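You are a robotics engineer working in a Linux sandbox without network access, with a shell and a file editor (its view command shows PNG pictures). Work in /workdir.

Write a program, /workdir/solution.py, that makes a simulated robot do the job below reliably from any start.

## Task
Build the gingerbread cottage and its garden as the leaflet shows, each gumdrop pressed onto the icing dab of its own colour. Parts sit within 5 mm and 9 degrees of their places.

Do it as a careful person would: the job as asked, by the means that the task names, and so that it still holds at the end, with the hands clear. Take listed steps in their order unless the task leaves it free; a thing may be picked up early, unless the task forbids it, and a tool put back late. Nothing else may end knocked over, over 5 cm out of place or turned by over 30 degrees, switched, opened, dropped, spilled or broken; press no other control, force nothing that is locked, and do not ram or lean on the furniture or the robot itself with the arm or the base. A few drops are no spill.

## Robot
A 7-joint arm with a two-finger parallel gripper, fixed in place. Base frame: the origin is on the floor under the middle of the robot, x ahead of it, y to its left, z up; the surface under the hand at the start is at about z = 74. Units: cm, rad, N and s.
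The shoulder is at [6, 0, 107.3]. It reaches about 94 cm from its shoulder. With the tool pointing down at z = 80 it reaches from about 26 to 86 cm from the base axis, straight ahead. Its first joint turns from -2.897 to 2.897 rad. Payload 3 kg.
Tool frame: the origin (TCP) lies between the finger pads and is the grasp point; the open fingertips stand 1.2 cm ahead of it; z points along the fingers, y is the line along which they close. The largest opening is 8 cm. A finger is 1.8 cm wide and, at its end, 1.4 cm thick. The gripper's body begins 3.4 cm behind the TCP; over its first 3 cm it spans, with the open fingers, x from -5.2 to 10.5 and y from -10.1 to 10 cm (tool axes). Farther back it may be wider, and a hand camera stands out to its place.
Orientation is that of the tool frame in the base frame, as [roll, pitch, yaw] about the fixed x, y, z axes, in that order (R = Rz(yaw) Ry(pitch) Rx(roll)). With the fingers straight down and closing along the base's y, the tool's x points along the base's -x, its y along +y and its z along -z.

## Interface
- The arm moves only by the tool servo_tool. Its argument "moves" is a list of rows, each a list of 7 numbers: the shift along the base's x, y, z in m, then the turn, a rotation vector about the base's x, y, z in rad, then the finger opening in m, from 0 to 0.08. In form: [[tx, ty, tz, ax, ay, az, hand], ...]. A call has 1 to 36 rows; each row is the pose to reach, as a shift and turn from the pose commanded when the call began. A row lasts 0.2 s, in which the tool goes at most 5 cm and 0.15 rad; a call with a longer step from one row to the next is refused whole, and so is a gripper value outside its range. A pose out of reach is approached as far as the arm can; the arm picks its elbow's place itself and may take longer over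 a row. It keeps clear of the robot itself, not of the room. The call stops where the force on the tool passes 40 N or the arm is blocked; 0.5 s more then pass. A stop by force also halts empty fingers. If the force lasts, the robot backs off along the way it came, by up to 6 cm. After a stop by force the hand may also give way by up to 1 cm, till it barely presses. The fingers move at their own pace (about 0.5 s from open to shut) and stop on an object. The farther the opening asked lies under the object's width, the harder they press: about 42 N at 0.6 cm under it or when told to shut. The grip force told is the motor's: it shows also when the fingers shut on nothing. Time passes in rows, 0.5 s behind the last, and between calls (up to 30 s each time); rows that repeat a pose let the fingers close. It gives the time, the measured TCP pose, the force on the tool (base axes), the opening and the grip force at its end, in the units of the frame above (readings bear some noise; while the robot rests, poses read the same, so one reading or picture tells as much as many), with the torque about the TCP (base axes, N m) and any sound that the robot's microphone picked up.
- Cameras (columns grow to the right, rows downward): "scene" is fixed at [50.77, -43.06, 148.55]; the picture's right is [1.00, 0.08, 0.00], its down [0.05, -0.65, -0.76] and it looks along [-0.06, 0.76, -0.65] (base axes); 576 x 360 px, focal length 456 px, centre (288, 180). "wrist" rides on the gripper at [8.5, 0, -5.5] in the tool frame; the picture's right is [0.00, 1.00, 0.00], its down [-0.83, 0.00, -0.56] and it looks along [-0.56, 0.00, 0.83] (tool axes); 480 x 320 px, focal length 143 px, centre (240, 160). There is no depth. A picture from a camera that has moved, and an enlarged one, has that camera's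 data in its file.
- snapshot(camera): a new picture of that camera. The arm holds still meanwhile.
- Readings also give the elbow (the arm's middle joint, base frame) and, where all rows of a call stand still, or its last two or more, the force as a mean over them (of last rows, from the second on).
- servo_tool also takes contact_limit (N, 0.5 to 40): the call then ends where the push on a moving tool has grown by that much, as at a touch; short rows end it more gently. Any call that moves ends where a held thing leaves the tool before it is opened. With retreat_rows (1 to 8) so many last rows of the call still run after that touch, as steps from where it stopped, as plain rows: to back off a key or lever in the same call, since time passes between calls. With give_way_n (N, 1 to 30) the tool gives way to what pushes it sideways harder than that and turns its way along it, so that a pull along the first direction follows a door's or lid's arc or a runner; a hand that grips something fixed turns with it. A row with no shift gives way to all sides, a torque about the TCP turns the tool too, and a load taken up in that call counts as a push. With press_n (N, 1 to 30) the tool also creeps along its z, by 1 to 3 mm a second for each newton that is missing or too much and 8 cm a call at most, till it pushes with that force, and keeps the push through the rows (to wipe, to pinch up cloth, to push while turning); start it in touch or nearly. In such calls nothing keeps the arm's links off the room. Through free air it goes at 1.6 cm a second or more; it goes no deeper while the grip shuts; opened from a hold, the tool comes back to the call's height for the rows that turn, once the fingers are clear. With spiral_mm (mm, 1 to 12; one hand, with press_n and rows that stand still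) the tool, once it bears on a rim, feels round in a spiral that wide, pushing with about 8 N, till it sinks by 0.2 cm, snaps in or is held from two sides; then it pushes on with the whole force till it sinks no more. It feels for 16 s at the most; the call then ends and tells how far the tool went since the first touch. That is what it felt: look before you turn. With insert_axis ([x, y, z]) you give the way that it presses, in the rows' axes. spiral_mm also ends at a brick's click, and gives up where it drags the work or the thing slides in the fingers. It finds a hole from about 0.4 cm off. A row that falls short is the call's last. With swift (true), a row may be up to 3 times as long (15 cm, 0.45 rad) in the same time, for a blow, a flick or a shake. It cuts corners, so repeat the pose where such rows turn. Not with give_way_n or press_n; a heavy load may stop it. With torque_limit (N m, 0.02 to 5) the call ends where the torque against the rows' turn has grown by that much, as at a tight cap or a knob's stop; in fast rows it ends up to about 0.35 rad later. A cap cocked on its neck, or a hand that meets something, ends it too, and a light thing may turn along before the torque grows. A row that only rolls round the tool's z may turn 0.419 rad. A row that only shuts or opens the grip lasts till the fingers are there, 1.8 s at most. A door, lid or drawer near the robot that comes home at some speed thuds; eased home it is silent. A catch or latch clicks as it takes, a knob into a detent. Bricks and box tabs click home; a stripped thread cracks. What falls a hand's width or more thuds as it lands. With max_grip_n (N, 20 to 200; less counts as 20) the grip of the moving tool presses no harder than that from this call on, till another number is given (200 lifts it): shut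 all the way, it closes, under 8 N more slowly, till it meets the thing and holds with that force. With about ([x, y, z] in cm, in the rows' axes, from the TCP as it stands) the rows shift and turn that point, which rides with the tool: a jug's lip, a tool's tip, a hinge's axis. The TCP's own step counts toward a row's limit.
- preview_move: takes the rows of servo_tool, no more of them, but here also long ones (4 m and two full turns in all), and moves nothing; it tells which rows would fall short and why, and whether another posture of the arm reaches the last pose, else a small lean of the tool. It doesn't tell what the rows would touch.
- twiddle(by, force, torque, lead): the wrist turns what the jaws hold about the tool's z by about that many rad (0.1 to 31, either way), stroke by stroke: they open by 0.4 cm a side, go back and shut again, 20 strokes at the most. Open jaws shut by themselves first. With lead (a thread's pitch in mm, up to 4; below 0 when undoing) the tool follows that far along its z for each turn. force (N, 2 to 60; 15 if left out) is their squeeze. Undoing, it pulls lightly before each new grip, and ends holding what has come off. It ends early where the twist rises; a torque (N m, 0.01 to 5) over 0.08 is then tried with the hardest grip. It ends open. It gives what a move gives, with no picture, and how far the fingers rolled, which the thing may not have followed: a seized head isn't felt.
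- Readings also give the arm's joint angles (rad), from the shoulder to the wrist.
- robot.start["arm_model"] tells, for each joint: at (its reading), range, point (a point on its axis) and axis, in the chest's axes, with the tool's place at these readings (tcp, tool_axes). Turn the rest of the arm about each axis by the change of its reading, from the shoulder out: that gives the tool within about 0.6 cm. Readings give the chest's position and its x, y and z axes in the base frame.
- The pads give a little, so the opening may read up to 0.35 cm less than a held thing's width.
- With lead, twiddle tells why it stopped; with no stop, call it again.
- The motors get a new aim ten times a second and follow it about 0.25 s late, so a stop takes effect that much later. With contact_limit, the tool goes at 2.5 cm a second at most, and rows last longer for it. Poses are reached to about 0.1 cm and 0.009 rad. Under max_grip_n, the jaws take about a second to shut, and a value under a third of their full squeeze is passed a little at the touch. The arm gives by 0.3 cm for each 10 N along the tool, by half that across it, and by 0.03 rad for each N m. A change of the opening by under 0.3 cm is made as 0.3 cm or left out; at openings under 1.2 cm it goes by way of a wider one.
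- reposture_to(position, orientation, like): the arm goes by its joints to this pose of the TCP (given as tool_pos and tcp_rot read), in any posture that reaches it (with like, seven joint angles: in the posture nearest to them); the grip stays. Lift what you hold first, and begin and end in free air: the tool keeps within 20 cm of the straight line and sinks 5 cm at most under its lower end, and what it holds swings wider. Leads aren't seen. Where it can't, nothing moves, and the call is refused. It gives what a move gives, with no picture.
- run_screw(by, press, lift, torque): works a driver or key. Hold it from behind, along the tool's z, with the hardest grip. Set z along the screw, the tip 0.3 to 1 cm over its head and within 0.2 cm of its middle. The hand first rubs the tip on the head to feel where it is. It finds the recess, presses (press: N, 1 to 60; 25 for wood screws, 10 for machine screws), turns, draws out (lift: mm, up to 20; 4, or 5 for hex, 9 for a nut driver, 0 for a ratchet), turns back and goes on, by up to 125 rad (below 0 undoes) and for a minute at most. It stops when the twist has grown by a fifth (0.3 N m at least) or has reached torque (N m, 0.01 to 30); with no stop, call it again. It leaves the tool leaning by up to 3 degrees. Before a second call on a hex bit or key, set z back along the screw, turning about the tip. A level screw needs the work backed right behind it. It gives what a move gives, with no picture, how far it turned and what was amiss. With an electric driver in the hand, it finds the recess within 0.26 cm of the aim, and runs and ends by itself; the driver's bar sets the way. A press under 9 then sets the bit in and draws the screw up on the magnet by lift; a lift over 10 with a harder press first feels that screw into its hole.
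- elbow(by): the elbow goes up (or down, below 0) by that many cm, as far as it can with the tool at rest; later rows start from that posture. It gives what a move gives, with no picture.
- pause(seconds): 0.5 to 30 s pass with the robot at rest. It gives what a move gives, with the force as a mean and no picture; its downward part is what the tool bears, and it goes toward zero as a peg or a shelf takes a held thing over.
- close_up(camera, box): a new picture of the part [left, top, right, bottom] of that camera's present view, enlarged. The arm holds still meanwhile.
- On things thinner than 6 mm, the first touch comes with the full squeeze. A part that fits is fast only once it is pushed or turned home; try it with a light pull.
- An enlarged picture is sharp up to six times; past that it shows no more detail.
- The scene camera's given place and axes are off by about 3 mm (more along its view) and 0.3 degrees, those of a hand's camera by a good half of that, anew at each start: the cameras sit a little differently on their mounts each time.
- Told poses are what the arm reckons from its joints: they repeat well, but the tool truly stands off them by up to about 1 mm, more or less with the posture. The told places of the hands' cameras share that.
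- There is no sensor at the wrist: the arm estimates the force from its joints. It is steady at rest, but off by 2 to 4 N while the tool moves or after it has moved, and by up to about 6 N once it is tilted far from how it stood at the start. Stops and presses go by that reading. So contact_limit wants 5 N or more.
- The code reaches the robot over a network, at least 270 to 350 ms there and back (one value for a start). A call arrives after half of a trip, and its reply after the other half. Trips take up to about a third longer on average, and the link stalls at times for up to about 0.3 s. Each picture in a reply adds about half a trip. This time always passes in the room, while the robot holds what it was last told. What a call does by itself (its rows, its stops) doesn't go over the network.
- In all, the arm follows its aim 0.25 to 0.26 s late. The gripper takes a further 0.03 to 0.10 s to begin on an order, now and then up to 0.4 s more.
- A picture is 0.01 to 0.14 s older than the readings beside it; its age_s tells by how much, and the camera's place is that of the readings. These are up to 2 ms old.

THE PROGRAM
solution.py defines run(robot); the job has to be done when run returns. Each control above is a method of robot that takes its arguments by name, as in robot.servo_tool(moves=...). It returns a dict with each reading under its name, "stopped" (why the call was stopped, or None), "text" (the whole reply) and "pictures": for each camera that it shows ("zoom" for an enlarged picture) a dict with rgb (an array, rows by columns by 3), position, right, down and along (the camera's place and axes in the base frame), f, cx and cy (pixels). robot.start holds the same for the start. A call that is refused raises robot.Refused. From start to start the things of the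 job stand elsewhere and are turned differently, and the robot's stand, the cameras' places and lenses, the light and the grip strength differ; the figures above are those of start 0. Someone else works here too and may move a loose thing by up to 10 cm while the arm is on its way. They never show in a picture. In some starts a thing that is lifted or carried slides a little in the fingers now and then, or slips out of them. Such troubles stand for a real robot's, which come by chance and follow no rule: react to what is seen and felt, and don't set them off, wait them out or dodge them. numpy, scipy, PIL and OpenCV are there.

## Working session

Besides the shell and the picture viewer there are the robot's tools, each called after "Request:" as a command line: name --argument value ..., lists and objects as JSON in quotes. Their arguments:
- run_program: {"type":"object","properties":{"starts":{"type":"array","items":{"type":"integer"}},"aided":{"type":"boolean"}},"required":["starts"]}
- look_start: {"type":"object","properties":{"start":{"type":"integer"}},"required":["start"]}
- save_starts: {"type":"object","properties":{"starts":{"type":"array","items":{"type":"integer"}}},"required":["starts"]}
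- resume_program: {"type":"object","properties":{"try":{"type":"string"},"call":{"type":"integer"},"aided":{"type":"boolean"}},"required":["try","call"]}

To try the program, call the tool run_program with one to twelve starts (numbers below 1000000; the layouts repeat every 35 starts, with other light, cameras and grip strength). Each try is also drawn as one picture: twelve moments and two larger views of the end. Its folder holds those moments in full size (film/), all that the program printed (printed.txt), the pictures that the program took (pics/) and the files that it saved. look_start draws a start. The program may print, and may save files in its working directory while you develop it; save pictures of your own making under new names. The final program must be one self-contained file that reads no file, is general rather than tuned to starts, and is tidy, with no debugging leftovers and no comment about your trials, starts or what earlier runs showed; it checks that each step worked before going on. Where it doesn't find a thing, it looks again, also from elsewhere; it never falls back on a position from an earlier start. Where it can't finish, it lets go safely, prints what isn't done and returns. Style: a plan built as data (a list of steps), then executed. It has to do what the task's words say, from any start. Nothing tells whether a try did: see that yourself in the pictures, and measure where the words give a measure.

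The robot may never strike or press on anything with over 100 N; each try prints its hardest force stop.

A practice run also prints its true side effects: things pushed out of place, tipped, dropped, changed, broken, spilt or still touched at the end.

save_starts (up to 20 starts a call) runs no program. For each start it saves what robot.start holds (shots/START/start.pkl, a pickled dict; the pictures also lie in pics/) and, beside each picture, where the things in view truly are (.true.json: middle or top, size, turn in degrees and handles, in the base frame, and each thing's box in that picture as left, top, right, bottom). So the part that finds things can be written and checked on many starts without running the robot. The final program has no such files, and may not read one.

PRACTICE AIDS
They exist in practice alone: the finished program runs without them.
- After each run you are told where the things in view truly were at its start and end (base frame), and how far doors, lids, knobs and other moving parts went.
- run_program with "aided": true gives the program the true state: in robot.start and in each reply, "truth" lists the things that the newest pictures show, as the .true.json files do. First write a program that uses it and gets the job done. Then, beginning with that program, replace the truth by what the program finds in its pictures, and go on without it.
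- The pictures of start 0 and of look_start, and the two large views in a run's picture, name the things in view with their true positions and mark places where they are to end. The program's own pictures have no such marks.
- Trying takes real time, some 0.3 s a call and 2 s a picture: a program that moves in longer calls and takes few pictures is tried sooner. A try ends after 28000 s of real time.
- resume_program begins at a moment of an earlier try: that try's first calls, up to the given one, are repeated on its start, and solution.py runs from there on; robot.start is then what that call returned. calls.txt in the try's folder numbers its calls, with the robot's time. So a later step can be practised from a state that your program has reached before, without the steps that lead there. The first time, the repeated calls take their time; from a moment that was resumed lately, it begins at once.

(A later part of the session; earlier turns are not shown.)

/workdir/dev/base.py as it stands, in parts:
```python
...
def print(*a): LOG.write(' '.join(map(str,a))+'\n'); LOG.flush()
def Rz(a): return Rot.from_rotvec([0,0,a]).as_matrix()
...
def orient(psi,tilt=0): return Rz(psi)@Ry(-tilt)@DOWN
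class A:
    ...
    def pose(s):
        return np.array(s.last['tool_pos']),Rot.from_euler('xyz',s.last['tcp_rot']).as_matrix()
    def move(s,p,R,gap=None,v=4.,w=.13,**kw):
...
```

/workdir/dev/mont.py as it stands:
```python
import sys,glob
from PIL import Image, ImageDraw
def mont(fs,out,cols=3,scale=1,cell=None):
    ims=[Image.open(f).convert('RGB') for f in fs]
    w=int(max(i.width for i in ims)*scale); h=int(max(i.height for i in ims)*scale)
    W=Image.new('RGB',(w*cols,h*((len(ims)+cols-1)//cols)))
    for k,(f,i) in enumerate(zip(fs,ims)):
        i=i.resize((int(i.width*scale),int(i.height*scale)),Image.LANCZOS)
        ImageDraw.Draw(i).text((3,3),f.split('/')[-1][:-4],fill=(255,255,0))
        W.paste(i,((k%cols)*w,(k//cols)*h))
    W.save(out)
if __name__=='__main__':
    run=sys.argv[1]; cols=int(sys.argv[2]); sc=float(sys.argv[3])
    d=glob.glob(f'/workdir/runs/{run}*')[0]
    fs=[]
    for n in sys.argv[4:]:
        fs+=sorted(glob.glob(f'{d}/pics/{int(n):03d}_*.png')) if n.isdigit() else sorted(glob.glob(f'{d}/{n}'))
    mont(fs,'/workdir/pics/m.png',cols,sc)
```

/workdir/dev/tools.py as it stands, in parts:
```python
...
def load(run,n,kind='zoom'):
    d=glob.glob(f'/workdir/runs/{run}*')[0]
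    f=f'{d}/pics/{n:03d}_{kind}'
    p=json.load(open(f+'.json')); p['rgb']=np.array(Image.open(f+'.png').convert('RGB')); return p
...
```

```bash
cd /workdir; cat > dev/r2.py <<'E'
def run(robot):
    a=A(robot)
    T=robot.start['truth']
    rng=np.random.default_rng(int(robot.start['pictures']['scene']['rgb'].sum()))
    def get(n,i=0): return sorted([t for t in T if n in t['name']],key=lambda t:abs(t['centre'][1]))[i]
    def G(g,dz=0,**kw):
        t0=a.last['clock']; a.gap=g
        r=a.last=robot.servo_tool(moves=[[0,0,dz/100,0,0,0,g/100]],**kw)
        return (r['finger_gap'],r['finger_force'],round(r['clock']-t0,1),'heard' in r['text'])
    def at(t,z,yaw,gap):
        R=orient(np.radians(yaw)); g=np.array(t['centre']); g[2]=z
        p=a.pose()[0]; a.move([p[0],p[1],92],a.pose()[1])
        a.move([g[0],g[1],92],R,gap=gap); a.move(g+[0,0,2.5],R); a.move(g,R,contact_limit=8)
        return g,R
    F=[]
    for k in range(120):
        g0=a.last['finger_gap']; asked=round(rng.uniform(.2,1.2) if rng.random()<.6 else rng.uniform(1.2,2.2),2)
        F.append((g0,asked,*G(asked)))
    pickle.dump(F,open('F.pkl','wb'))
    for t,z in ((get('doorway'),84.),(get('side wall',0),81.5),(get('fence',0),78.8)):
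        at(t,z,t['yaw'],1.3); print('SAC',G(0),G(1.3))
    t=get('forked'); g,R=at(t,82.4,t['yaw'],1.3); print('SAC',G(0),G(1.6))
    D=[]
    for k in range(330):
        asked=round(rng.uniform(.40,.54),2)
        for j in range(rng.integers(0,3)):
            G(round(rng.uniform(.85,1.05),2)); 
            if j==0: G(1.5)
        if a.gap!=1.5: G(1.5)
        if k%10==0: a.move(g,R)
        g0=a.last['finger_gap']
        r=G(asked); r2=G(asked,.02*(-1)**k)
        D.append((g0,asked,r,r2))
        G(rng.choice([1.5,1.5,.95]))
        pickle.dump(D,open('D.pkl','wb'))
    G(1.5); a.move(g+[0,0,10],R)
E
cat dev/base.py dev/r2.py > solution.py
```

```text
(no output)
```

Request:
run_program --starts '[20]' --aided true

```text
start 20: the program ran to its end; ended at 2459 s after 1895 calls; force stops 0; side effects: gb gable0 broken; gb fence0 broken; gb wall1 broken; gb tree0 broken; picture: runs/018_start20/film.png
truly, at the start (base frame, cm): iced cake board middle [51.3, 7.1, 75.1], turned 6.0 degrees; gingerbread side wall middle [61.2, 31.5, 78.2], turned -16.0 degrees; doorway gable middle [63.2, 38.8, 79.7], turned -16.0 degrees; gingerbread roof panel middle [43.2, 33.9, 75.0], turned 60.0 degrees; gingerbread fence middle [61.3, -15.8, 76.9], turned 7.0 degrees; gingerbread side wall middle [60.2, 27.9, 78.2], turned -16.0 degrees; window gable middle [62.2, 35.2, 79.7], turned -16.0 degrees; gingerbread roof panel middle [44.4, 53.5, 75.0], turned -65.0 degrees; gingerbread fence middle [61.7, -19.4, 76.9], turned 7.0 degrees; forked tree half middle [62.9, -30.1, 78.8], turned 7.0 degrees; pointed tree half middle [62.5, -26.6, 79.1], turned 7.0 degrees; red gingerbread door middle [62.1, -23.0, 77.3], turned 7.0 degrees; wafer roll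 middle [39.0, -15.4, 74.7], turned 160.0 degrees; red gumdrop middle [52.7, -14.1, 75.2], turned -43.0 degrees; yellow gumdrop middle [41.8, -32.2, 75.0], turned 91.0 degrees; green gumdrop middle [53.5, -21.5, 75.5], turned 174.0 degrees
truly, at the end (base frame, cm): iced cake board middle [51.3, 7.1, 75.1], turned 6.0 degrees; gingerbread side wall middle [61.2, 31.4, 78.2], turned -16.0 degrees; doorway gable middle [-1030.6, -1424.6, -5995.1], turned -16.0 degrees; gingerbread roof panel middle [43.2, 33.9, 75.0], turned 60.0 degrees; gingerbread fence middle [-1230.6, -1424.4, -5997.9], turned 7.0 degrees; gingerbread side wall middle [-1330.6, -1424.4, -5996.6], turned -16.0 degrees; window gable middle [62.2, 35.1, 79.7], turned -16.0 degrees; gingerbread roof panel middle [44.4, 53.5, 75.0], turned -65.0 degrees; gingerbread fence middle [61.7, -19.3, 76.9], turned 7.0 degrees; forked tree half middle [62.7, -29.9, 78.8], turned 7.0 degrees; pointed tree half middle [62.5, -26.5, 79.1], turned 7.0 degrees; red gingerbread door middle [62.1, -22.9, 77.3], turned 7.0 degrees; red gumdrop middle [52.7, -14.1, 75.2], turned -43.0 degrees; green gumdrop middle [53.5, -21.5, 75.5], turned 174.0 degrees; purple gumdrop middle [77.9, -29.0, 75.0], turned -34.0 degrees; narrow slotted block middle [62.1, -22.9, 75.0], turned -83.0 degrees
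```

```bash
cd /workdir; python3 - <<'E'
import pickle,numpy as np,collections
F=pickle.load(open('runs/018_start20/F.pkl','rb'))
def model(g0,asked):
    f=lambda u:u if u>=1.2 else 2*u-1.2
    us=asked if asked>=1.2 else (asked+1.2)/2
    return f(g0+.1*round((us-g0)/.1))
bad=0
for g0,asked,g,f,t,h in F:
    m=model(g0,asked)
    if abs(m-g)>.035: bad+=1; print('%.2f>%.2f: %.2f (m %.2f) %.1f'%(g0,asked,g,m,t),end=' | ')
print('\nbad',bad)
D=pickle.load(open('runs/018_start20/D.pkl','rb'))
C=collections.defaultdict(list)
for g0,asked,r,r2 in D:
    s='%.0f'%r[1]+('L' if r[2]>1.45 else '')+('>%.0f'%r2[1] if abs(r2[1]-r[1])>1.8 else '')+('' if .57<r[0]<.6 else '(%.2f)'%r[0])
    C[asked].append((g0,s))
for k in sorted(C):
    print(k,' '.join('%d:%s'%(round(g*100)-100,s) for g,s in sorted(C[k])))
E
```

```text
1.87>1.05: 1.08 (m 1.14) 1.1 | 0.32>0.24: 0.32 (m 0.24) 1.1 | 0.45>1.19: 1.15 (m 1.10) 1.3 | 1.15>1.02: 1.04 (m 1.10) 1.5 | 1.04>0.59: 0.56 (m 0.68) 1.3 | 0.70>0.25: 0.16 (m 0.20) 1.4 | 0.52>0.25: 0.29 (m 0.24) 1.7 | 0.29>1.06: 1.10 (m 0.98) 1.3 | 1.87>1.09: 1.08 (m 1.14) 1.1 | 1.08>0.98: 1.08 (m 0.96) 1.1 | 1.87>1.72: 1.87 (m 1.67) 1.1 | 0.50>0.54: 0.50 (m 0.60) 1.1 | 0.83>1.97: 2.02 (m 1.93) 1.3 | 1.55>0.78: 0.86 (m 0.70) 1.2 | 0.86>1.02: 0.86 (m 0.92) 1.2 | 0.29>1.24: 1.28 (m 1.18) 1.2 | 1.78>1.92: 1.78 (m 1.88) 1.1 | 1.78>1.91: 1.78 (m 1.88) 1.3 | 0.95>1.41: 1.37 (m 1.45) 1.1 | 0.86>0.95: 0.86 (m 0.92) 1.1 | 0.86>0.59: 0.68 (m 0.52) 1.5 | 0.68>1.93: 1.98 (m 1.88) 1.3 | 0.56>1.21: 1.24 (m 1.12) 1.5 | 1.24>1.03: 0.95 (m 1.08) 1.7 | 0.95>0.42: 0.40 (m 0.50) 1.3 | 1.78>0.28: 0.18 (m 0.36) 1.3 | 2.09>1.09: 1.08 (m 1.18) 1.2 | 1.85>1.12: 1.15 (m 1.10) 1.2 | 1.87>1.72: 1.87 (m 1.67) 1.0 | 1.87>1.67: 1.57 (m 1.67) 1.6 | 1.94>2.12: 1.94 (m 2.14) 1.1 | 0.77>1.04: 1.06 (m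 1.14) 1.1 | 1.76>1.53: 1.48 (m 1.56) 1.2 | 0.76>0.62: 0.76 (m 0.52) 1.1 | 1.94>1.03: 1.04 (m 1.08) 1.3 | 1.22>0.74: 0.67 (m 0.84) 1.3 | 0.67>1.06: 1.06 (m 1.14) 1.1 | 
bad 37
0.4 48:10 48:10 48:12L 48:12L 48:38>12(0.56) 49:12L 49:37>12(0.56) 49:37>12(0.56) 49:38>12(0.56) 49:38>12(0.56) 51:12L 51:12L 51:12L 51:12L 57:10
0.41 46:10 46:11 48:10 48:10 48:11L 48:11L 48:12L 48:38>12(0.56) 48:38>13(0.56) 48:8 48:8>11 48:8L 48:9 48:9 48:9 48:9 49:13L 49:37>12(0.56) 49:37>12(0.56) 49:38>12 49:38>12 49:38>12(0.56) 49:38>12(0.56) 49:38>12(0.56) 49:38>13 49:38>13(0.56) 51:12L 53:12L 55:12L 55:12L 55:13L 57:10 57:10
0.42 46:8L 46:9L 48:10L 48:8 48:8 48:8 48:8 48:8 48:8 48:9 48:9 48:9 48:9 48:9 48:9 48:9 49:8 49:8 49:8 49:8 49:8 51:9L
0.43 46:8L 46:9L 46:9L 46:9L 46:9L 48:8 48:9 48:9 48:9 48:9 49:8 49:8 49:8 49:8 49:8 49:8 49:8 49:9 51:38>9(0.56) 51:6 51:7 51:9L 55:8L
0.44 46:8L 48:8 48:8 48:8 48:8 48:8 48:9 48:9L 49:7 49:8 49:8 49:8 49:8 49:8 49:8 49:8 49:8 49:9 51:6 51:6 51:6 57:8L
0.45 46:8L 46:8L 46:9L 46:9L 48:10L 48:8 48:8 48:8L 48:9 48:9 48:9 48:9 48:9 48:9 48:9 49:7 49:8 49:8 49:8 49:8 49:8 49:8 49:8 49:8 49:8 49:8 49:8 51:6 51:6 51:7 55:8L
0.46 46:8L 46:9L 48:37>8(0.56) 48:8 48:8 48:8L 48:8L 48:8L 48:8L 48:8L 48:8L 48:8L 48:9 48:9 48:9 48:9L 48:9L 49:8 49:8 49:8 49:8 49:9 51:6 53:9L 55:8L
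0.47 46:8L 46:8L 46:9L 46:9L 48:8L 48:8L 48:8L 48:8L 48:8L 49:7 49:8 49:8 49:8 49:8 49:8 49:8 51:5 51:6 55:9L 55:9L
0.48 46:4L 46:5L 46:5L 48:4L 48:4L 48:4L 48:5L 48:5L 48:5L 48:5L 48:5L 48:5L 48:5L 48:5L 48:5L 49:4L 49:4L 49:4L 49:5L 49:5L 49:5L 49:5L 49:5L 49:5L 51:6 51:6 53:6 55:4 55:5L
0.49 48:4L 48:4L 48:4L 48:5L 48:5L 48:5L 48:5L 48:5L 48:5L 48:5L 49:5L 49:5L 49:5L 49:5L 49:5L 49:7 51:6 51:6 55:4
0.5 46:5L 46:5L 46:6L 48:4L 48:5L 48:5L 48:5L 48:5L 48:5L 48:5L 48:5L 48:5L 48:5L 49:37>5(0.56) 49:5L 49:5L 49:5L 49:5L 49:5L 49:5L 49:5L 55:5L 55:5L
0.51 46:4L 46:4L 48:4L 48:4L 48:4L 48:4L 48:4L 48:4L 48:4L 48:5L 48:5L 49:38L(0.56) 49:4L 49:4L 49:4L 49:5L 51:6 53:6 57:37>4(0.56) 57:38>4(0.56)
0.52 46:3 46:3 46:3L 48:37(0.56) 48:37(0.56) 48:37(0.56) 48:37(0.56) 48:37L(0.56) 48:37L(0.56) 48:37L(0.56) 48:37L(0.56) 48:37L(0.56) 49:36L(0.56) 49:36L(0.56) 49:36L(0.56) 49:37L(0.56) 49:37L(0.56) 49:37L(0.56) 49:37L(0.56) 49:37L(0.56) 49:38(0.56) 51:6 51:7
0.53 46:3 46:3 48:36(0.56) 48:36L(0.56) 48:37(0.56) 48:37L(0.56) 48:37L(0.56) 48:38L(0.56) 49:37L(0.56) 49:37L(0.56)
0.54 46:3 46:4 48:36L(0.56) 48:37 48:37L(0.56) 48:37L(0.56) 48:38L(0.56) 49:36L(0.56) 49:36L(0.56) 49:36L(0.56) 49:37(0.56) 49:37(0.56) 49:37L(0.56) 51:0(0.63) 57:3
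```

```bash
cd /workdir; cat > dev/r2.py <<'E'
def run(robot):
    a=A(robot)
    T=robot.start['truth']
    rng=np.random.default_rng(int(robot.start['pictures']['scene']['rgb'].sum()))
    def G(g,**kw):
        t0=a.last['clock']; a.gap=g
        r=a.last=robot.servo_tool(moves=[[0,0,0,0,0,0,g/100]],**kw)
        return (r['finger_gap'],r['finger_force'],round(r['clock']-t0,1),'heard' in r['text'],r['stopped'])
    ts=[t for t in T if any(n in t['name'] for n in ('gable','wall','tree','fence')) and np.hypot(t['centre'][0]-6,t['centre'][1])<77]
    ts.sort(key=lambda t:np.arctan2(t['centre'][1],t['centre'][0]))
    D=[]
    for k,t in enumerate(ts):
        dz=.6 if 'gable' in t['name'] else 1 if 'pointed' in t['name'] else 0.2
        g=np.array(t['centre']); g[2]=t['foot_top_z'][1]-dz
        az=np.degrees(np.arctan2(g[1],g[0]-6)); R=orient(np.radians(az+(t['yaw']-az+90)%180-90))
        p=a.pose()[0]; a.move([p[0],p[1],94],a.pose()[1])
        a.move([g[0],g[1],94],R,gap=1.5); a.move(g+[0,0,2.7],R)
        for c in range(12):
            asked=rng.choice([.45,.465,.48]); off=rng.uniform(-.1,.1)
            s=G(0); o=G(1.5)
            a.move(g+R@[0,off,0],R@Rz(rng.uniform(-.015,.015)),**({'contact_limit':8} if c==0 else {}))
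            if a.last['stopped']: print('BLOCKED',t['name']); break
            g0=a.last['finger_gap']
            r=G(asked)
            D.append(dict(part=k,name=t['name'],c=c,asked=asked,mode='pure',off=off,g0=g0,r=r,s=s,o=o,after=(r[0],r[1],False)))
            pickle.dump(D,open('D.pkl','wb'))
            G(1.5); a.move(g+[0,0,2.7],R)
            if r[3]: break
    a.move(a.pose()[0]+[0,0,10],a.pose()[1])
E
cat dev/base.py dev/r2.py > solution.py
```

```text
(no output)
```

Request:
run_program --starts '[1,7,19,26,27,45,57,64]' --aided true

```text
start 1: the program ran to its end; ended at 519 s after 412 calls; force stops 0; side effects: gb gable0 broken; gb gable1 broken; gb tree1 broken; picture: runs/019_start1/film.png
truly, at the start (base frame, cm): iced cake board middle [43.9, 35.8, 75.1], turned -44.0 degrees; gingerbread side wall middle [25.5, 57.0, 78.2], turned 28.0 degrees; doorway gable middle [21.9, 63.7, 79.7], turned 28.0 degrees; gingerbread roof panel middle [14.3, 45.2, 75.0], turned 66.0 degrees; gingerbread fence middle [63.3, 28.0, 76.9], turned 40.0 degrees; gingerbread side wall middle [27.3, 53.7, 78.2], turned 28.0 degrees; window gable middle [23.7, 60.3, 79.7], turned 28.0 degrees; gingerbread roof panel middle [6.8, 67.4, 75.0], turned 138.0 degrees; gingerbread fence middle [65.6, 25.3, 76.9], turned 40.0 degrees; forked tree half middle [72.6, 17.0, 78.8], turned 40.0 degrees; pointed tree half middle [70.3, 19.8, 79.1], turned 40.0 degrees; red gingerbread door middle [67.9, 22.5, 77.3], turned 40.0 degrees; wafer roll middle [87.9, 15.0, 74.7], turned 24.0 degrees; red gumdrop middle [38.1, 14.2, 75.0], turned 81.0 degrees; yellow gumdrop middle [50.2, 8.4, 75.5], turned 123.0 degrees; green gumdrop middle [67.8, 9.4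, 75.0], turned 149.0 degrees
truly, at the end (base frame, cm): iced cake board middle [43.9, 35.8, 75.1], turned -44.0 degrees; gingerbread side wall middle [25.4, 57.0, 78.2], turned 26.0 degrees; doorway gable middle [286.7, -1742.9, -5995.1], turned 27.0 degrees; gingerbread roof panel middle [14.3, 45.2, 75.0], turned 66.0 degrees; gingerbread fence middle [63.4, 28.0, 76.9], turned 40.0 degrees; gingerbread side wall middle [27.1, 53.6, 78.2], turned 26.0 degrees; window gable middle [3.9, -2025.8, -5995.1], turned 28.0 degrees; gingerbread roof panel middle [6.8, 67.4, 75.0], turned 138.0 degrees; gingerbread fence middle [65.7, 25.3, 76.9], turned 40.0 degrees; forked tree half middle [72.6, 17.0, 78.8], turned 39.0 degrees; pointed tree half middle [-278.9, -2308.8, -5995.7], turned 40.0 degrees; red gingerbread door middle [67.9, 22.4, 77.3], turned 41.0 degrees; wafer roll middle [87.9, 15.0, 74.7], turned 24.0 degrees; red gumdrop middle [38.1, 14.2, 75.0], turned 81.0 degrees; yellow gumdrop middle [50.2, 8.4, 75.5], turned 123.0 degrees; green gumdrop middle [67.8, 9.4, 75.0], turned 149.0 degrees

start 7: the program ran to its end; ended at 660 s after 532 calls; force stops 0; side effects: none; picture: runs/019_start7/film.png
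truly, at the start (base frame, cm): iced cake board middle [42.8, 43.3, 75.1], turned -51.0 degrees; gingerbread side wall middle [24.8, 60.1, 78.2], turned 39.0 degrees; doorway gable middle [20.1, 66.0, 79.7], turned 39.0 degrees; gingerbread roof panel middle [-1.6, 68.9, 75.0], turned -123.0 degrees; gingerbread fence middle [67.7, 30.5, 76.9], turned 41.0 degrees; gingerbread side wall middle [27.2, 57.1, 78.2], turned 39.0 degrees; window gable middle [22.4, 63.0, 79.7], turned 39.0 degrees; gingerbread roof panel middle [13.4, 79.7, 75.0], turned -24.0 degrees; gingerbread fence middle [70.1, 27.8, 76.9], turned 41.0 degrees; forked tree half middle [77.2, 19.6, 78.8], turned 41.0 degrees; pointed tree half middle [74.8, 22.4, 79.1], turned 41.0 degrees; red gingerbread door middle [72.5, 25.1, 77.3], turned 41.0 degrees; wafer roll middle [77.1, 8.7, 74.7], turned 158.0 degrees; red gumdrop middle [69.1, 3.1, 75.0], turned -178.0 degrees; yellow gumdrop middle [37.1, 25.6, 75.0], turned -160.0 degrees; green gumdrop middle [56.9, 13.6, 75.5], turned -89.0 degrees
truly, at the end (base frame, cm): iced cake board middle [42.8, 43.3, 75.1], turned -51.0 degrees; gingerbread side wall middle [24.9, 60.1, 78.2], turned 39.0 degrees; doorway gable middle [20.1, 65.9, 79.7], turned 39.0 degrees; gingerbread roof panel middle [-1.6, 68.9, 75.0], turned -123.0 degrees; gingerbread fence middle [67.7, 30.6, 76.9], turned 42.0 degrees; gingerbread side wall middle [27.3, 57.1, 78.2], turned 39.0 degrees; window gable middle [22.5, 63.0, 79.7], turned 39.0 degrees; gingerbread roof panel middle [13.4, 79.7, 75.0], turned -24.0 degrees; gingerbread fence middle [70.0, 27.9, 76.9], turned 41.0 degrees; forked tree half middle [77.1, 19.8, 78.8], turned 41.0 degrees; pointed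 tree half middle [74.6, 22.5, 79.1], turned 41.0 degrees; red gingerbread door middle [72.4, 25.2, 77.3], turned 41.0 degrees; wafer roll middle [77.1, 8.7, 74.7], turned 158.0 degrees; red gumdrop middle [69.1, 3.1, 75.0], turned -178.0 degrees; yellow gumdrop middle [37.1, 25.6, 75.0], turned -160.0 degrees; green gumdrop middle [56.9, 13.6, 75.5], turned -89.0 degrees

start 19: the program ran to its end; ended at 583 s after 481 calls; force stops 0; side effects: gb gable0 broken; gb tree1 broken; picture: runs/019_start19/film.png
truly, at the start (base frame, cm): iced cake board middle [39.3, 48.5, 75.1], turned 136.0 degrees; gingerbread side wall middle [19.0, 66.4, 78.2], turned 63.0 degrees; doorway gable middle [12.2, 69.8, 79.7], turned 63.0 degrees; gingerbread roof panel middle [12.7, 45.1, 75.0], turned -141.0 degrees; gingerbread fence middle [65.1, 39.9, 76.9], turned 17.0 degrees; gingerbread side wall middle [22.3, 64.6, 78.2], turned 63.0 degrees; window gable middle [15.6, 68.1, 79.7], turned 63.0 degrees; gingerbread roof panel middle [-5.7, 71.0, 75.0], turned 92.0 degrees; gingerbread fence middle [66.2, 36.5, 76.9], turned 17.0 degrees; forked tree half middle [69.4, 26.2, 78.8], turned 17.0 degrees; pointed tree half middle [68.4, 29.6, 79.1], turned 17.0 degrees; red gingerbread door middle [67.3, 33.0, 77.3], turned 17.0 degrees; wafer roll middle [37.0, 22.4, 74.7], turned 144.0 degrees; red gumdrop middle [38.0, 13.8, 75.0], turned 7.0 degrees; yellow gumdrop middle [33.1, 33.1, 75.0], turned -24.0 degrees; green gumdrop middle [43.5, 13.2, 75.0], turned 123.0 degrees
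truly, at the end (base frame, cm): iced cake board middle [39.3, 48.5, 75.1], turned 136.0 degrees; gingerbread side wall middle [19.0, 66.3, 78.2], turned 63.0 degrees; doorway gable middle [279.3, -1735.9, -5995.1], turned 63.0 degrees; gingerbread roof panel middle [12.7, 45.1, 75.0], turned -141.0 degrees; gingerbread fence middle [65.2, 39.8, 76.9], turned 17.0 degrees; gingerbread side wall middle [22.4, 64.5, 78.2], turned 62.0 degrees; window gable middle [16.1, 67.8, 79.7], turned 63.0 degrees; gingerbread roof panel middle [-5.7, 71.0, 75.0], turned 92.0 degrees; gingerbread fence middle [66.2, 36.4, 76.9], turned 17.0 degrees; forked tree half middle [69.4, 26.0, 78.8], turned 17.0 degrees; pointed tree half middle [-286.4, -2301.7, -5995.7], turned 16.0 degrees; red gingerbread door middle [67.3, 33.0, 77.3], turned 17.0 degrees; wide slotted block middle [17.3, 67.2, 75.0], turned -27.0 degrees; leaflet middle [51.0, 74.4, 87.3], turned -47.0 degrees

start 26: the program ran to its end; ended at 753 s after 601 calls; force stops 0; side effects: gb tree1 broken; picture: runs/019_start26/film.png
truly, at the start (base frame, cm): iced cake board middle [46.8, 31.6, 75.1], turned 46.0 degrees; gingerbread side wall middle [33.9, 53.1, 78.2], turned 54.0 degrees; doorway gable middle [27.7, 57.5, 79.7], turned 54.0 degrees; gingerbread roof panel middle [20.4, 40.4, 75.0], turned 82.0 degrees; gingerbread fence middle [64.0, 24.8, 76.9], turned 46.0 degrees; gingerbread side wall middle [37.0, 50.9, 78.2], turned 54.0 degrees; window gable middle [30.8, 55.3, 79.7], turned 54.0 degrees; gingerbread roof panel middle [19.3, 66.7, 75.0], turned 9.0 degrees; gingerbread fence middle [66.6, 22.3, 76.9], turned 46.0 degrees; forked tree half middle [74.4, 14.8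, 78.8], turned 46.0 degrees; pointed tree half middle [71.8, 17.3, 79.1], turned 46.0 degrees; red gingerbread door middle [69.2, 19.8, 77.3], turned 46.0 degrees; wafer roll middle [52.8, 2.3, 74.7], turned 110.0 degrees; red gumdrop middle [63.8, 12.9, 75.5], turned 71.0 degrees; yellow gumdrop middle [59.7, 15.9, 75.5], turned 91.0 degrees; green gumdrop middle [78.9, 9.2, 75.0], turned 172.0 degrees
truly, at the end (base frame, cm): iced cake board middle [46.8, 31.6, 75.1], turned 46.0 degrees; gingerbread side wall middle [33.8, 53.1, 78.2], turned 53.0 degrees; doorway gable middle [27.7, 57.6, 79.7], turned 53.0 degrees; gingerbread roof panel middle [20.4, 40.4, 75.0], turned 82.0 degrees; gingerbread fence middle [64.0, 24.9, 76.9], turned 46.0 degrees; gingerbread side wall middle [36.8, 50.8, 78.2], turned 53.0 degrees; window gable middle [30.7, 55.4, 79.7], turned 53.0 degrees; gingerbread roof panel middle [19.3, 66.7, 75.0], turned 9.0 degrees; gingerbread fence middle [66.6, 22.3, 76.9], turned 46.0 degrees; forked tree half middle [74.4, 14.8, 78.8], turned 47.0 degrees; pointed tree half middle [-275.7, -2312.3, -5995.7], turned 46.0 degrees; red gingerbread door middle [69.2, 19.9, 77.3], turned 46.0 degrees; wafer roll middle [52.8, 2.3, 74.7], turned 110.0 degrees; red gumdrop middle [63.8, 12.9, 75.5], turned 71.0 degrees; yellow gumdrop middle [59.7, 15.9, 75.5], turned 91.0 degrees; green gumdrop middle [78.9, 9.2, 75.0], turned 172.0 degrees

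start 27: the program ran to its end; ended at 432 s after 358 calls; force stops 1, the hardest at 45 N; side effects: gb gable0 broken; gb gable1 broken; gb fence1 broken; gb tree1 broken; picture: runs/019_start27/film.png
truly, at the start (base frame, cm): iced cake board middle [45.8, 38.3, 75.1], turned -136.0 degrees; gingerbread side wall middle [31.0, 57.3, 78.2], turned 19.0 degrees; doorway gable middle [28.5, 64.5, 79.7], turned 19.0 degrees; gingerbread roof panel middle [20.5, 41.7, 75.0], turned 45.0 degrees; gingerbread fence middle [61.7, 31.1, 76.9], turned 42.0 degrees; gingerbread side wall middle [32.3, 53.7, 78.2], turned 19.0 degrees; window gable middle [29.8, 60.9, 79.7], turned 19.0 degrees; gingerbread roof panel middle [4.7, 50.5, 75.0], turned 55.0 degrees; gingerbread fence middle [64.1, 28.5, 76.9], turned 42.0 degrees; forked tree half middle [71.4, 20.4, 78.8], turned 42.0 degrees; pointed tree half middle [69.0, 23.1, 79.1], turned 42.0 degrees; red gingerbread door middle [66.5, 25.8, 77.3], turned 42.0 degrees; wafer roll middle [65.3, 9.0, 75.2], turned 135.0 degrees; red gumdrop middle [53.2, 9.8, 75.0], turned -15.0 degrees; yellow gumdrop middle [45.3, 8.4, 75.0], turned -62.0 degrees; green gumdrop middle [82.2, 15.9, 75.0], turned 156.0 degrees
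truly, at the end (base frame, cm): iced cake board middle [45.8, 38.3, 75.1], turned -136.0 degrees; gingerbread side wall middle [31.0, 57.3, 78.3], turned 19.0 degrees; doorway gable middle [28.5, 64.5, 79.7], turned 19.0 degrees; gingerbread roof panel middle [20.5, 41.7, 75.0], turned 45.0 degrees; gingerbread fence middle [62.8, 31.3, 76.9], turned 42.0 degrees; gingerbread side wall middle [32.3, 53.7, 78.2], turned 19.0 degrees; window gable middle [7.1, -2029.4, -5995.1], turned 19.0 degrees; gingerbread roof panel middle [4.7, 50.5, 75.0], turned 55.0 degrees; gingerbread fence middle [-134.4, -2170.8, -5997.9], turned 42.0 degrees; forked tree half middle [71.8, 20.5, 78.8], turned 42.0 degrees; pointed tree half middle [-275.7, -2312.3, -5995.7], turned 42.0 degrees; red gingerbread door middle [67.2, 25.6, 77.3], turned 42.0 degrees; wafer roll middle [65.3, 9.0, 75.2], turned 135.0 degrees; red gumdrop middle [53.2, 9.8, 75.0], turned -15.0 degrees; yellow gumdrop middle [45.3, 8.4, 75.0], turned -62.0 degrees; green gumdrop middle [82.2, 15.9, 75.0], turned 156.0 degrees

start 45: the program ran to its end; ended at 644 s after 532 calls; force stops 0; side effects: gb fence0 broken; picture: runs/019_start45/film.png
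truly, at the start (base frame, cm): iced cake board middle [52.9, -3.9, 75.1], turned 15.0 degrees; gingerbread side wall middle [65.4, 21.4, 78.2], turned 11.0 degrees; doorway gable middle [63.9, 28.8, 79.7], turned 11.0 degrees; gingerbread roof panel middle [47.5, 44.9, 75.0], turned 154.0 degrees; gingerbread fence middle [62.9, -31.6, 76.9], turned 5.0 degrees; gingerbread side wall middle [66.1, 17.7, 78.2], turned 11.0 degrees; window gable middle [64.6, 25.1, 79.7], turned 11.0 degrees; gingerbread roof panel middle [44.7, 24.3, 75.0], turned -116.0 degrees; gingerbread fence middle [63.2, -35.2, 76.9], turned 5.0 degrees; forked tree half middle [64.0, -45.9, 78.8], turned 5.0 degrees; pointed tree half middle [63.8, -42.3, 79.1], turned 5.0 degrees; red gingerbread door middle [63.5, -38.7, 77.3], turned 5.0 degrees; wafer roll middle [39.2, -29.3, 74.7], turned -167.0 degrees; red gumdrop middle [51.2, -26.9, 75.5], turned -154.0 degrees; yellow gumdrop middle [77.1, -31.1, 75.0], turned -33.0 degrees; green gumdrop middle [72.3, -24.5, 75.0], turned 178.0 degrees
truly, at the end (base frame, cm): iced cake board middle [52.9, -3.9, 75.1], turned 15.0 degrees; gingerbread side wall middle [65.3, 21.3, 78.2], turned 10.0 degrees; doorway gable middle [63.9, 28.8, 79.7], turned 10.0 degrees; gingerbread roof panel middle [47.5, 44.9, 75.0], turned 154.0 degrees; gingerbread fence middle [-1230.0, -1435.0, -5997.9], turned 5.0 degrees; gingerbread side wall middle [66.0, 17.5, 78.2], turned 10.0 degrees; window gable middle [64.5, 25.0, 79.7], turned 10.0 degrees; gingerbread roof panel middle [44.7, 24.3, 75.0], turned -116.0 degrees; gingerbread fence middle [63.2, -35.3, 76.9], turned 5.0 degrees; forked tree half middle [64.1, -46.1, 78.8], turned 5.0 degrees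; pointed tree half middle [63.8, -42.5, 79.1], turned 5.0 degrees; red gingerbread door middle [63.5, -38.9, 77.3], turned 5.0 degrees; wafer roll middle [39.2, -29.3, 74.7], turned -167.0 degrees; red gumdrop middle [51.2, -26.9, 75.5], turned -154.0 degrees; yellow gumdrop middle [77.1, -31.1, 75.0], turned -33.0 degrees; green gumdrop middle [72.3, -24.5, 75.0], turned 178.0 degrees

start 57: the program ran to its end; ended at 203 s after 130 calls; force stops 0; side effects: gb wall0 broken; gb gable0 broken; gb fence1 broken; gb tree1 broken; bit~0/5 is still touched; picture: runs/019_start57/film.png
truly, at the start (base frame, cm): iced cake board middle [48.2, 36.3, 75.1], turned 54.0 degrees; gingerbread side wall middle [35.0, 61.7, 78.2], turned 41.0 degrees; doorway gable middle [30.0, 67.4, 79.7], turned 41.0 degrees; gingerbread roof panel middle [23.7, 44.9, 75.0], turned -71.0 degrees; gingerbread fence middle [68.4, 28.3, 76.9], turned 38.0 degrees; gingerbread side wall middle [37.5, 58.8, 78.2], turned 41.0 degrees; window gable middle [32.5, 64.5, 79.7], turned 41.0 degrees; gingerbread roof panel middle [13.8, 70.3, 75.0], turned -114.0 degrees; gingerbread fence middle [70.6, 25.4, 76.9], turned 38.0 degrees; forked tree half middle [77.3, 17.0, 78.8], turned 38.0 degrees; pointed tree half middle [75.1, 19.8, 79.1], turned 38.0 degrees; red gingerbread door middle [72.8, 22.6, 77.3], turned 38.0 degrees; wafer roll middle [62.8, 1.0, 74.7], turned 66.0 degrees; red gumdrop middle [79.3, 8.1, 75.0], turned 76.0 degrees; yellow gumdrop middle [64.1, 13.4, 75.5], turned 104.0 degrees; green gumdrop middle [58.2, 12.1, 75.2], turned -70.0 degrees
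truly, at the end (base frame, cm): iced cake board middle [48.2, 36.3, 75.1], turned 54.0 degrees; gingerbread side wall middle [360.6, -1668.8, -5996.6], turned 41.0 degrees; doorway gable middle [30.2, 67.1, 79.7], turned 40.0 degrees; gingerbread roof panel middle [23.7, 44.9, 75.0], turned -71.0 degrees; gingerbread fence middle [69.0, 27.8, 76.9], turned 37.0 degrees; gingerbread side wall middle [37.7, 58.5, 78.2], turned 40.0 degrees; window gable middle [32.8, 64.3, 79.7], turned 40.0 degrees; gingerbread roof panel middle [13.8, 70.3, 75.0], turned -114.0 degrees; gingerbread fence middle [-134.4, -2163.7, -5997.9], turned 38.0 degrees; forked tree half middle [77.7, 16.2, 78.8], turned 37.0 degrees; pointed tree half middle [-275.8, -2305.2, -5995.7], turned 38.0 degrees; red gingerbread door middle [73.3, 22.0, 77.3], turned 37.0 degrees; wafer roll middle [62.8, 1.0, 74.7], turned 66.0 degrees; red gumdrop middle [79.3, 8.1, 75.0], turned 76.0 degrees; yellow gumdrop middle [64.1, 13.4, 75.5], turned 104.0 degrees; green gumdrop middle [58.2, 12.1, 75.2], turned -70.0 degrees

start 64: the program ran to its end; ended at 622 s after 505 calls; force stops 0; side effects: gb gable0 broken; gb tree1 broken; picture: runs/019_start64/film.png
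truly, at the start (base frame, cm): iced cake board middle [42.7, 39.1, 75.1], turned -46.0 degrees; gingerbread side wall middle [34.2, 66.9, 78.2], turned 62.0 degrees; doorway gable middle [27.5, 70.5, 79.7], turned 62.0 degrees; gingerbread roof panel middle [21.5, 50.8, 75.0], turned 50.0 degrees; gingerbread fence middle [67.0, 31.6, 76.9], turned 41.0 degrees; gingerbread side wall middle [37.6, 65.1, 78.2], turned 62.0 degrees; window gable middle [30.9, 68.7, 79.7], turned 62.0 degrees; gingerbread roof panel middle [8.6, 60.7, 75.0], turned -85.0 degrees; gingerbread fence middle [69.3, 28.8, 76.9], turned 41.0 degrees; forked tree half middle [76.3, 20.6, 78.8], turned 41.0 degrees; pointed tree half middle [74.0, 23.4, 79.1], turned 41.0 degrees; red gingerbread door middle [71.6, 26.1, 77.3], turned 41.0 degrees; wafer roll middle [60.0, 3.0, 74.7], turned 44.0 degrees; red gumdrop middle [36.7, 23.0, 75.0], turned 171.0 degrees; yellow gumdrop middle [58.0, 23.4, 75.3], turned 86.0 degrees; green gumdrop middle [62.3, 41.0, 75.0], turned -10.0 degrees
truly, at the end (base frame, cm): iced cake board middle [42.7, 39.1, 75.1], turned -46.0 degrees; gingerbread side wall middle [34.2, 66.9, 78.2], turned 62.0 degrees; doorway gable middle [290.3, -1739.4, -5995.1], turned 63.0 degrees; gingerbread roof panel middle [21.5, 50.8, 75.0], turned 50.0 degrees; gingerbread fence middle [66.9, 31.6, 76.9], turned 41.0 degrees; gingerbread side wall middle [37.5, 65.1, 78.2], turned 62.0 degrees; window gable middle [30.8, 68.8, 79.7], turned 62.0 degrees; gingerbread roof panel middle [8.6, 60.7, 75.0], turned -85.0 degrees; gingerbread fence middle [69.3, 28.9, 76.9], turned 41.0 degrees; forked tree half middle [76.4, 20.8, 78.8], turned 41.0 degrees; pointed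 tree half middle [-275.4, -2305.2, -5995.7], turned 41.0 degrees; red gingerbread door middle [71.6, 26.2, 77.3], turned 42.0 degrees; wafer roll middle [60.0, 3.0, 74.7], turned 44.0 degrees; red gumdrop middle [36.7, 23.0, 75.0], turned 171.0 degrees; yellow gumdrop middle [58.0, 23.4, 75.3], turned 86.0 degrees; green gumdrop middle [62.3, 41.0, 75.0], turned -10.0 degrees
```

```bash
cd /workdir; cat > dev/an6.py <<'E'
import pickle,sys,glob,collections,numpy as np
for f in sorted(glob.glob('runs/%s*/D.pkl'%sys.argv[1])):
    D=pickle.load(open(f,'rb')); print(f,len(D),'full',np.median([d['s'][1] for d in D]),'F',np.median([d['r'][1] for d in D]),dict(collections.Counter(d['g0'] for d in D)),dict(collections.Counter(d['r'][0] for d in D)))
    for d in D:
        if d['r'][3] or d['s'][3] or d['o'][3] or d['r'][2]>1.5: print('   ',d['name'][-12:],'c',d['c'],'a',d['asked'],'%.2f'%d['off'],'s',d['s'][:2],'g0',d['g0'],d['r'][:4],'S!' if d['s'][3] else '')
E
python3 dev/an6.py 019
```

```text
runs/019_start1/D.pkl 64 full 33.9 F 8.149999999999999 {1.49: 64} {0.59: 61, 0.56: 1, 0.4: 1, 0.62: 1}
    ed tree half c 2 a 0.48 -0.01 s (0.0, 33.9) g0 1.49 (0.56, 23.2, 1.6, True) 
    window gable c 1 a 0.45 0.06 s (0.0, 33.9) g0 1.49 (0.4, 0.0, 1.2, True) 
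    oorway gable c 10 a 0.48 0.02 s (0.0, 33.7) g0 1.49 (0.62, 42.0, 1.6, True) 
runs/019_start19/D.pkl 76 full 34.0 F 8.2 {1.51: 76} {0.58: 61, 0.61: 13, 1.15: 1, 0.76: 1}
    ed tree half c 2 a 0.465 -0.09 s (0.0, 34.4) g0 1.51 (1.15, 32.1, 1.3, True) 
    oorway gable c 0 a 0.465 0.04 s (0.0, 34.1) g0 1.51 (0.76, 21.9, 1.8, True) 
runs/019_start26/D.pkl 96 full 21.1 F 5.25 {1.5: 96} {0.61: 37, 0.58: 59}
runs/019_start27/D.pkl 55 full 32.5 F 7.8 {1.5: 55} {0.59: 17, 0.5: 1, 0.58: 25, 0.99: 1, 0.61: 10, 0.4: 1}
    ed tree half c 0 a 0.48 -0.07 s (0.0, 33.0) g0 1.5 (0.5, 40.4, 1.4, True) 
    rbread fence c 5 a 0.45 0.00 s (0.0, 32.2) g0 1.5 (0.99, 25.8, 1.1, True) 
    window gable c 3 a 0.465 0.03 s (0.0, 33.0) g0 1.5 (0.4, 0.0, 1.3, True) 
    oorway gable c 6 a 0.45 0.03 s (0.0, 32.3) g0 1.5 (0.61, 8.7, 1.1, True) 
runs/019_start45/D.pkl 84 full 30.3 F 7.5 {1.49: 84} {0.59: 76, 0.4: 6, 0.62: 2}
runs/019_start57/D.pkl 16 full 34.95 F 8.649999999999999 {1.5: 13, 1.55: 2, 1.53: 1} {0.59: 14, 0.65: 1, 1.19: 1}
    ed tree half c 2 a 0.48 0.04 s (0.0, 35.1) g0 1.5 (0.59, 8.1, 1.6, False) 
    ed tree half c 0 a 0.465 -0.00 s (0.0, 34.6) g0 1.5 (0.59, 19.1, 1.9, True) 
    rbread fence c 0 a 0.48 -0.03 s (0.54, 44.9) g0 1.55 (0.65, 35.2, 1.2, True) 
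    ad side wall c 0 a 0.45 0.07 s (0.54, 44.6) g0 1.55 (0.59, 5.2, 1.2, True) 
    oorway gable c 0 a 0.45 -0.01 s (0.53, 44.8) g0 1.53 (1.19, 32.8, 5.8, True) 
runs/019_start64/D.pkl 80 full 33.9 F 8.4 {1.51: 80} {0.59: 54, 0.65: 2, 0.57: 24}
    ed tree half c 0 a 0.48 0.07 s (0.0, 33.3) g0 1.51 (0.65, 40.5, 1.3, True) 
    rbread fence c 11 a 0.48 0.01 s (0.0, 33.9) g0 1.51 (0.59, 7.9, 2.0, False) 
    ad side wall c 6 a 0.45 -0.06 s (0.0, 34.3) g0 1.51 (0.57, 8.3, 1.6, False) 
    oorway gable c 6 a 0.48 0.05 s (0.0, 33.9) g0 1.51 (0.65, 41.8, 1.4, True) 
runs/019_start7/D.pkl 84 full 21.8 F 5.4 {1.5: 84} {0.59: 48, 0.61: 36}
    ad side wall c 11 a 0.465 0.09 s (0.0, 21.8) g0 1.5 (0.59, 5.4, 2.0, False) 
```

```bash
cd /workdir; for s in 26 45; do grep -n -B2 -A1 heard runs/019_start$s/log.txt | cut -c1-200 | head; done; python3 - <<'E'
import sys; sys.path.insert(0,'dev')
from mont import mont
import glob
fs=glob.glob('runs/005_start20/pics/089_*.png')+glob.glob('runs/011_start20/pics/099_*.png')+glob.glob('runs/004_start3/pics/025_*.png')+glob.glob('runs/011_start20/pics/103_*.png')
mont(fs,'pics/m.png',2,1.3)
E
```

```text
57-move 4 err [ 0.01  0.03 -0.01] [0.0032 0.0033 0.0047] None [0.1, -0.7, 0.2] 1.5 0.1 t 195.0 1.15
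58-move 1 err [0.04 0.03 0.03] [ 0.0038  0.0041 -0.0008] None [0.8, -0.6, 1.9] 1.5 0.0 t 199.5 2.03
59:   EXTRA ['heard: crash']
60-move 1 err [-0.01 -0.03 -0.04] [-0.0039 -0.0012  0.0057] None [0.2, -1.3, 1.9] 1.5 0.0 t 203.4 1.33
```

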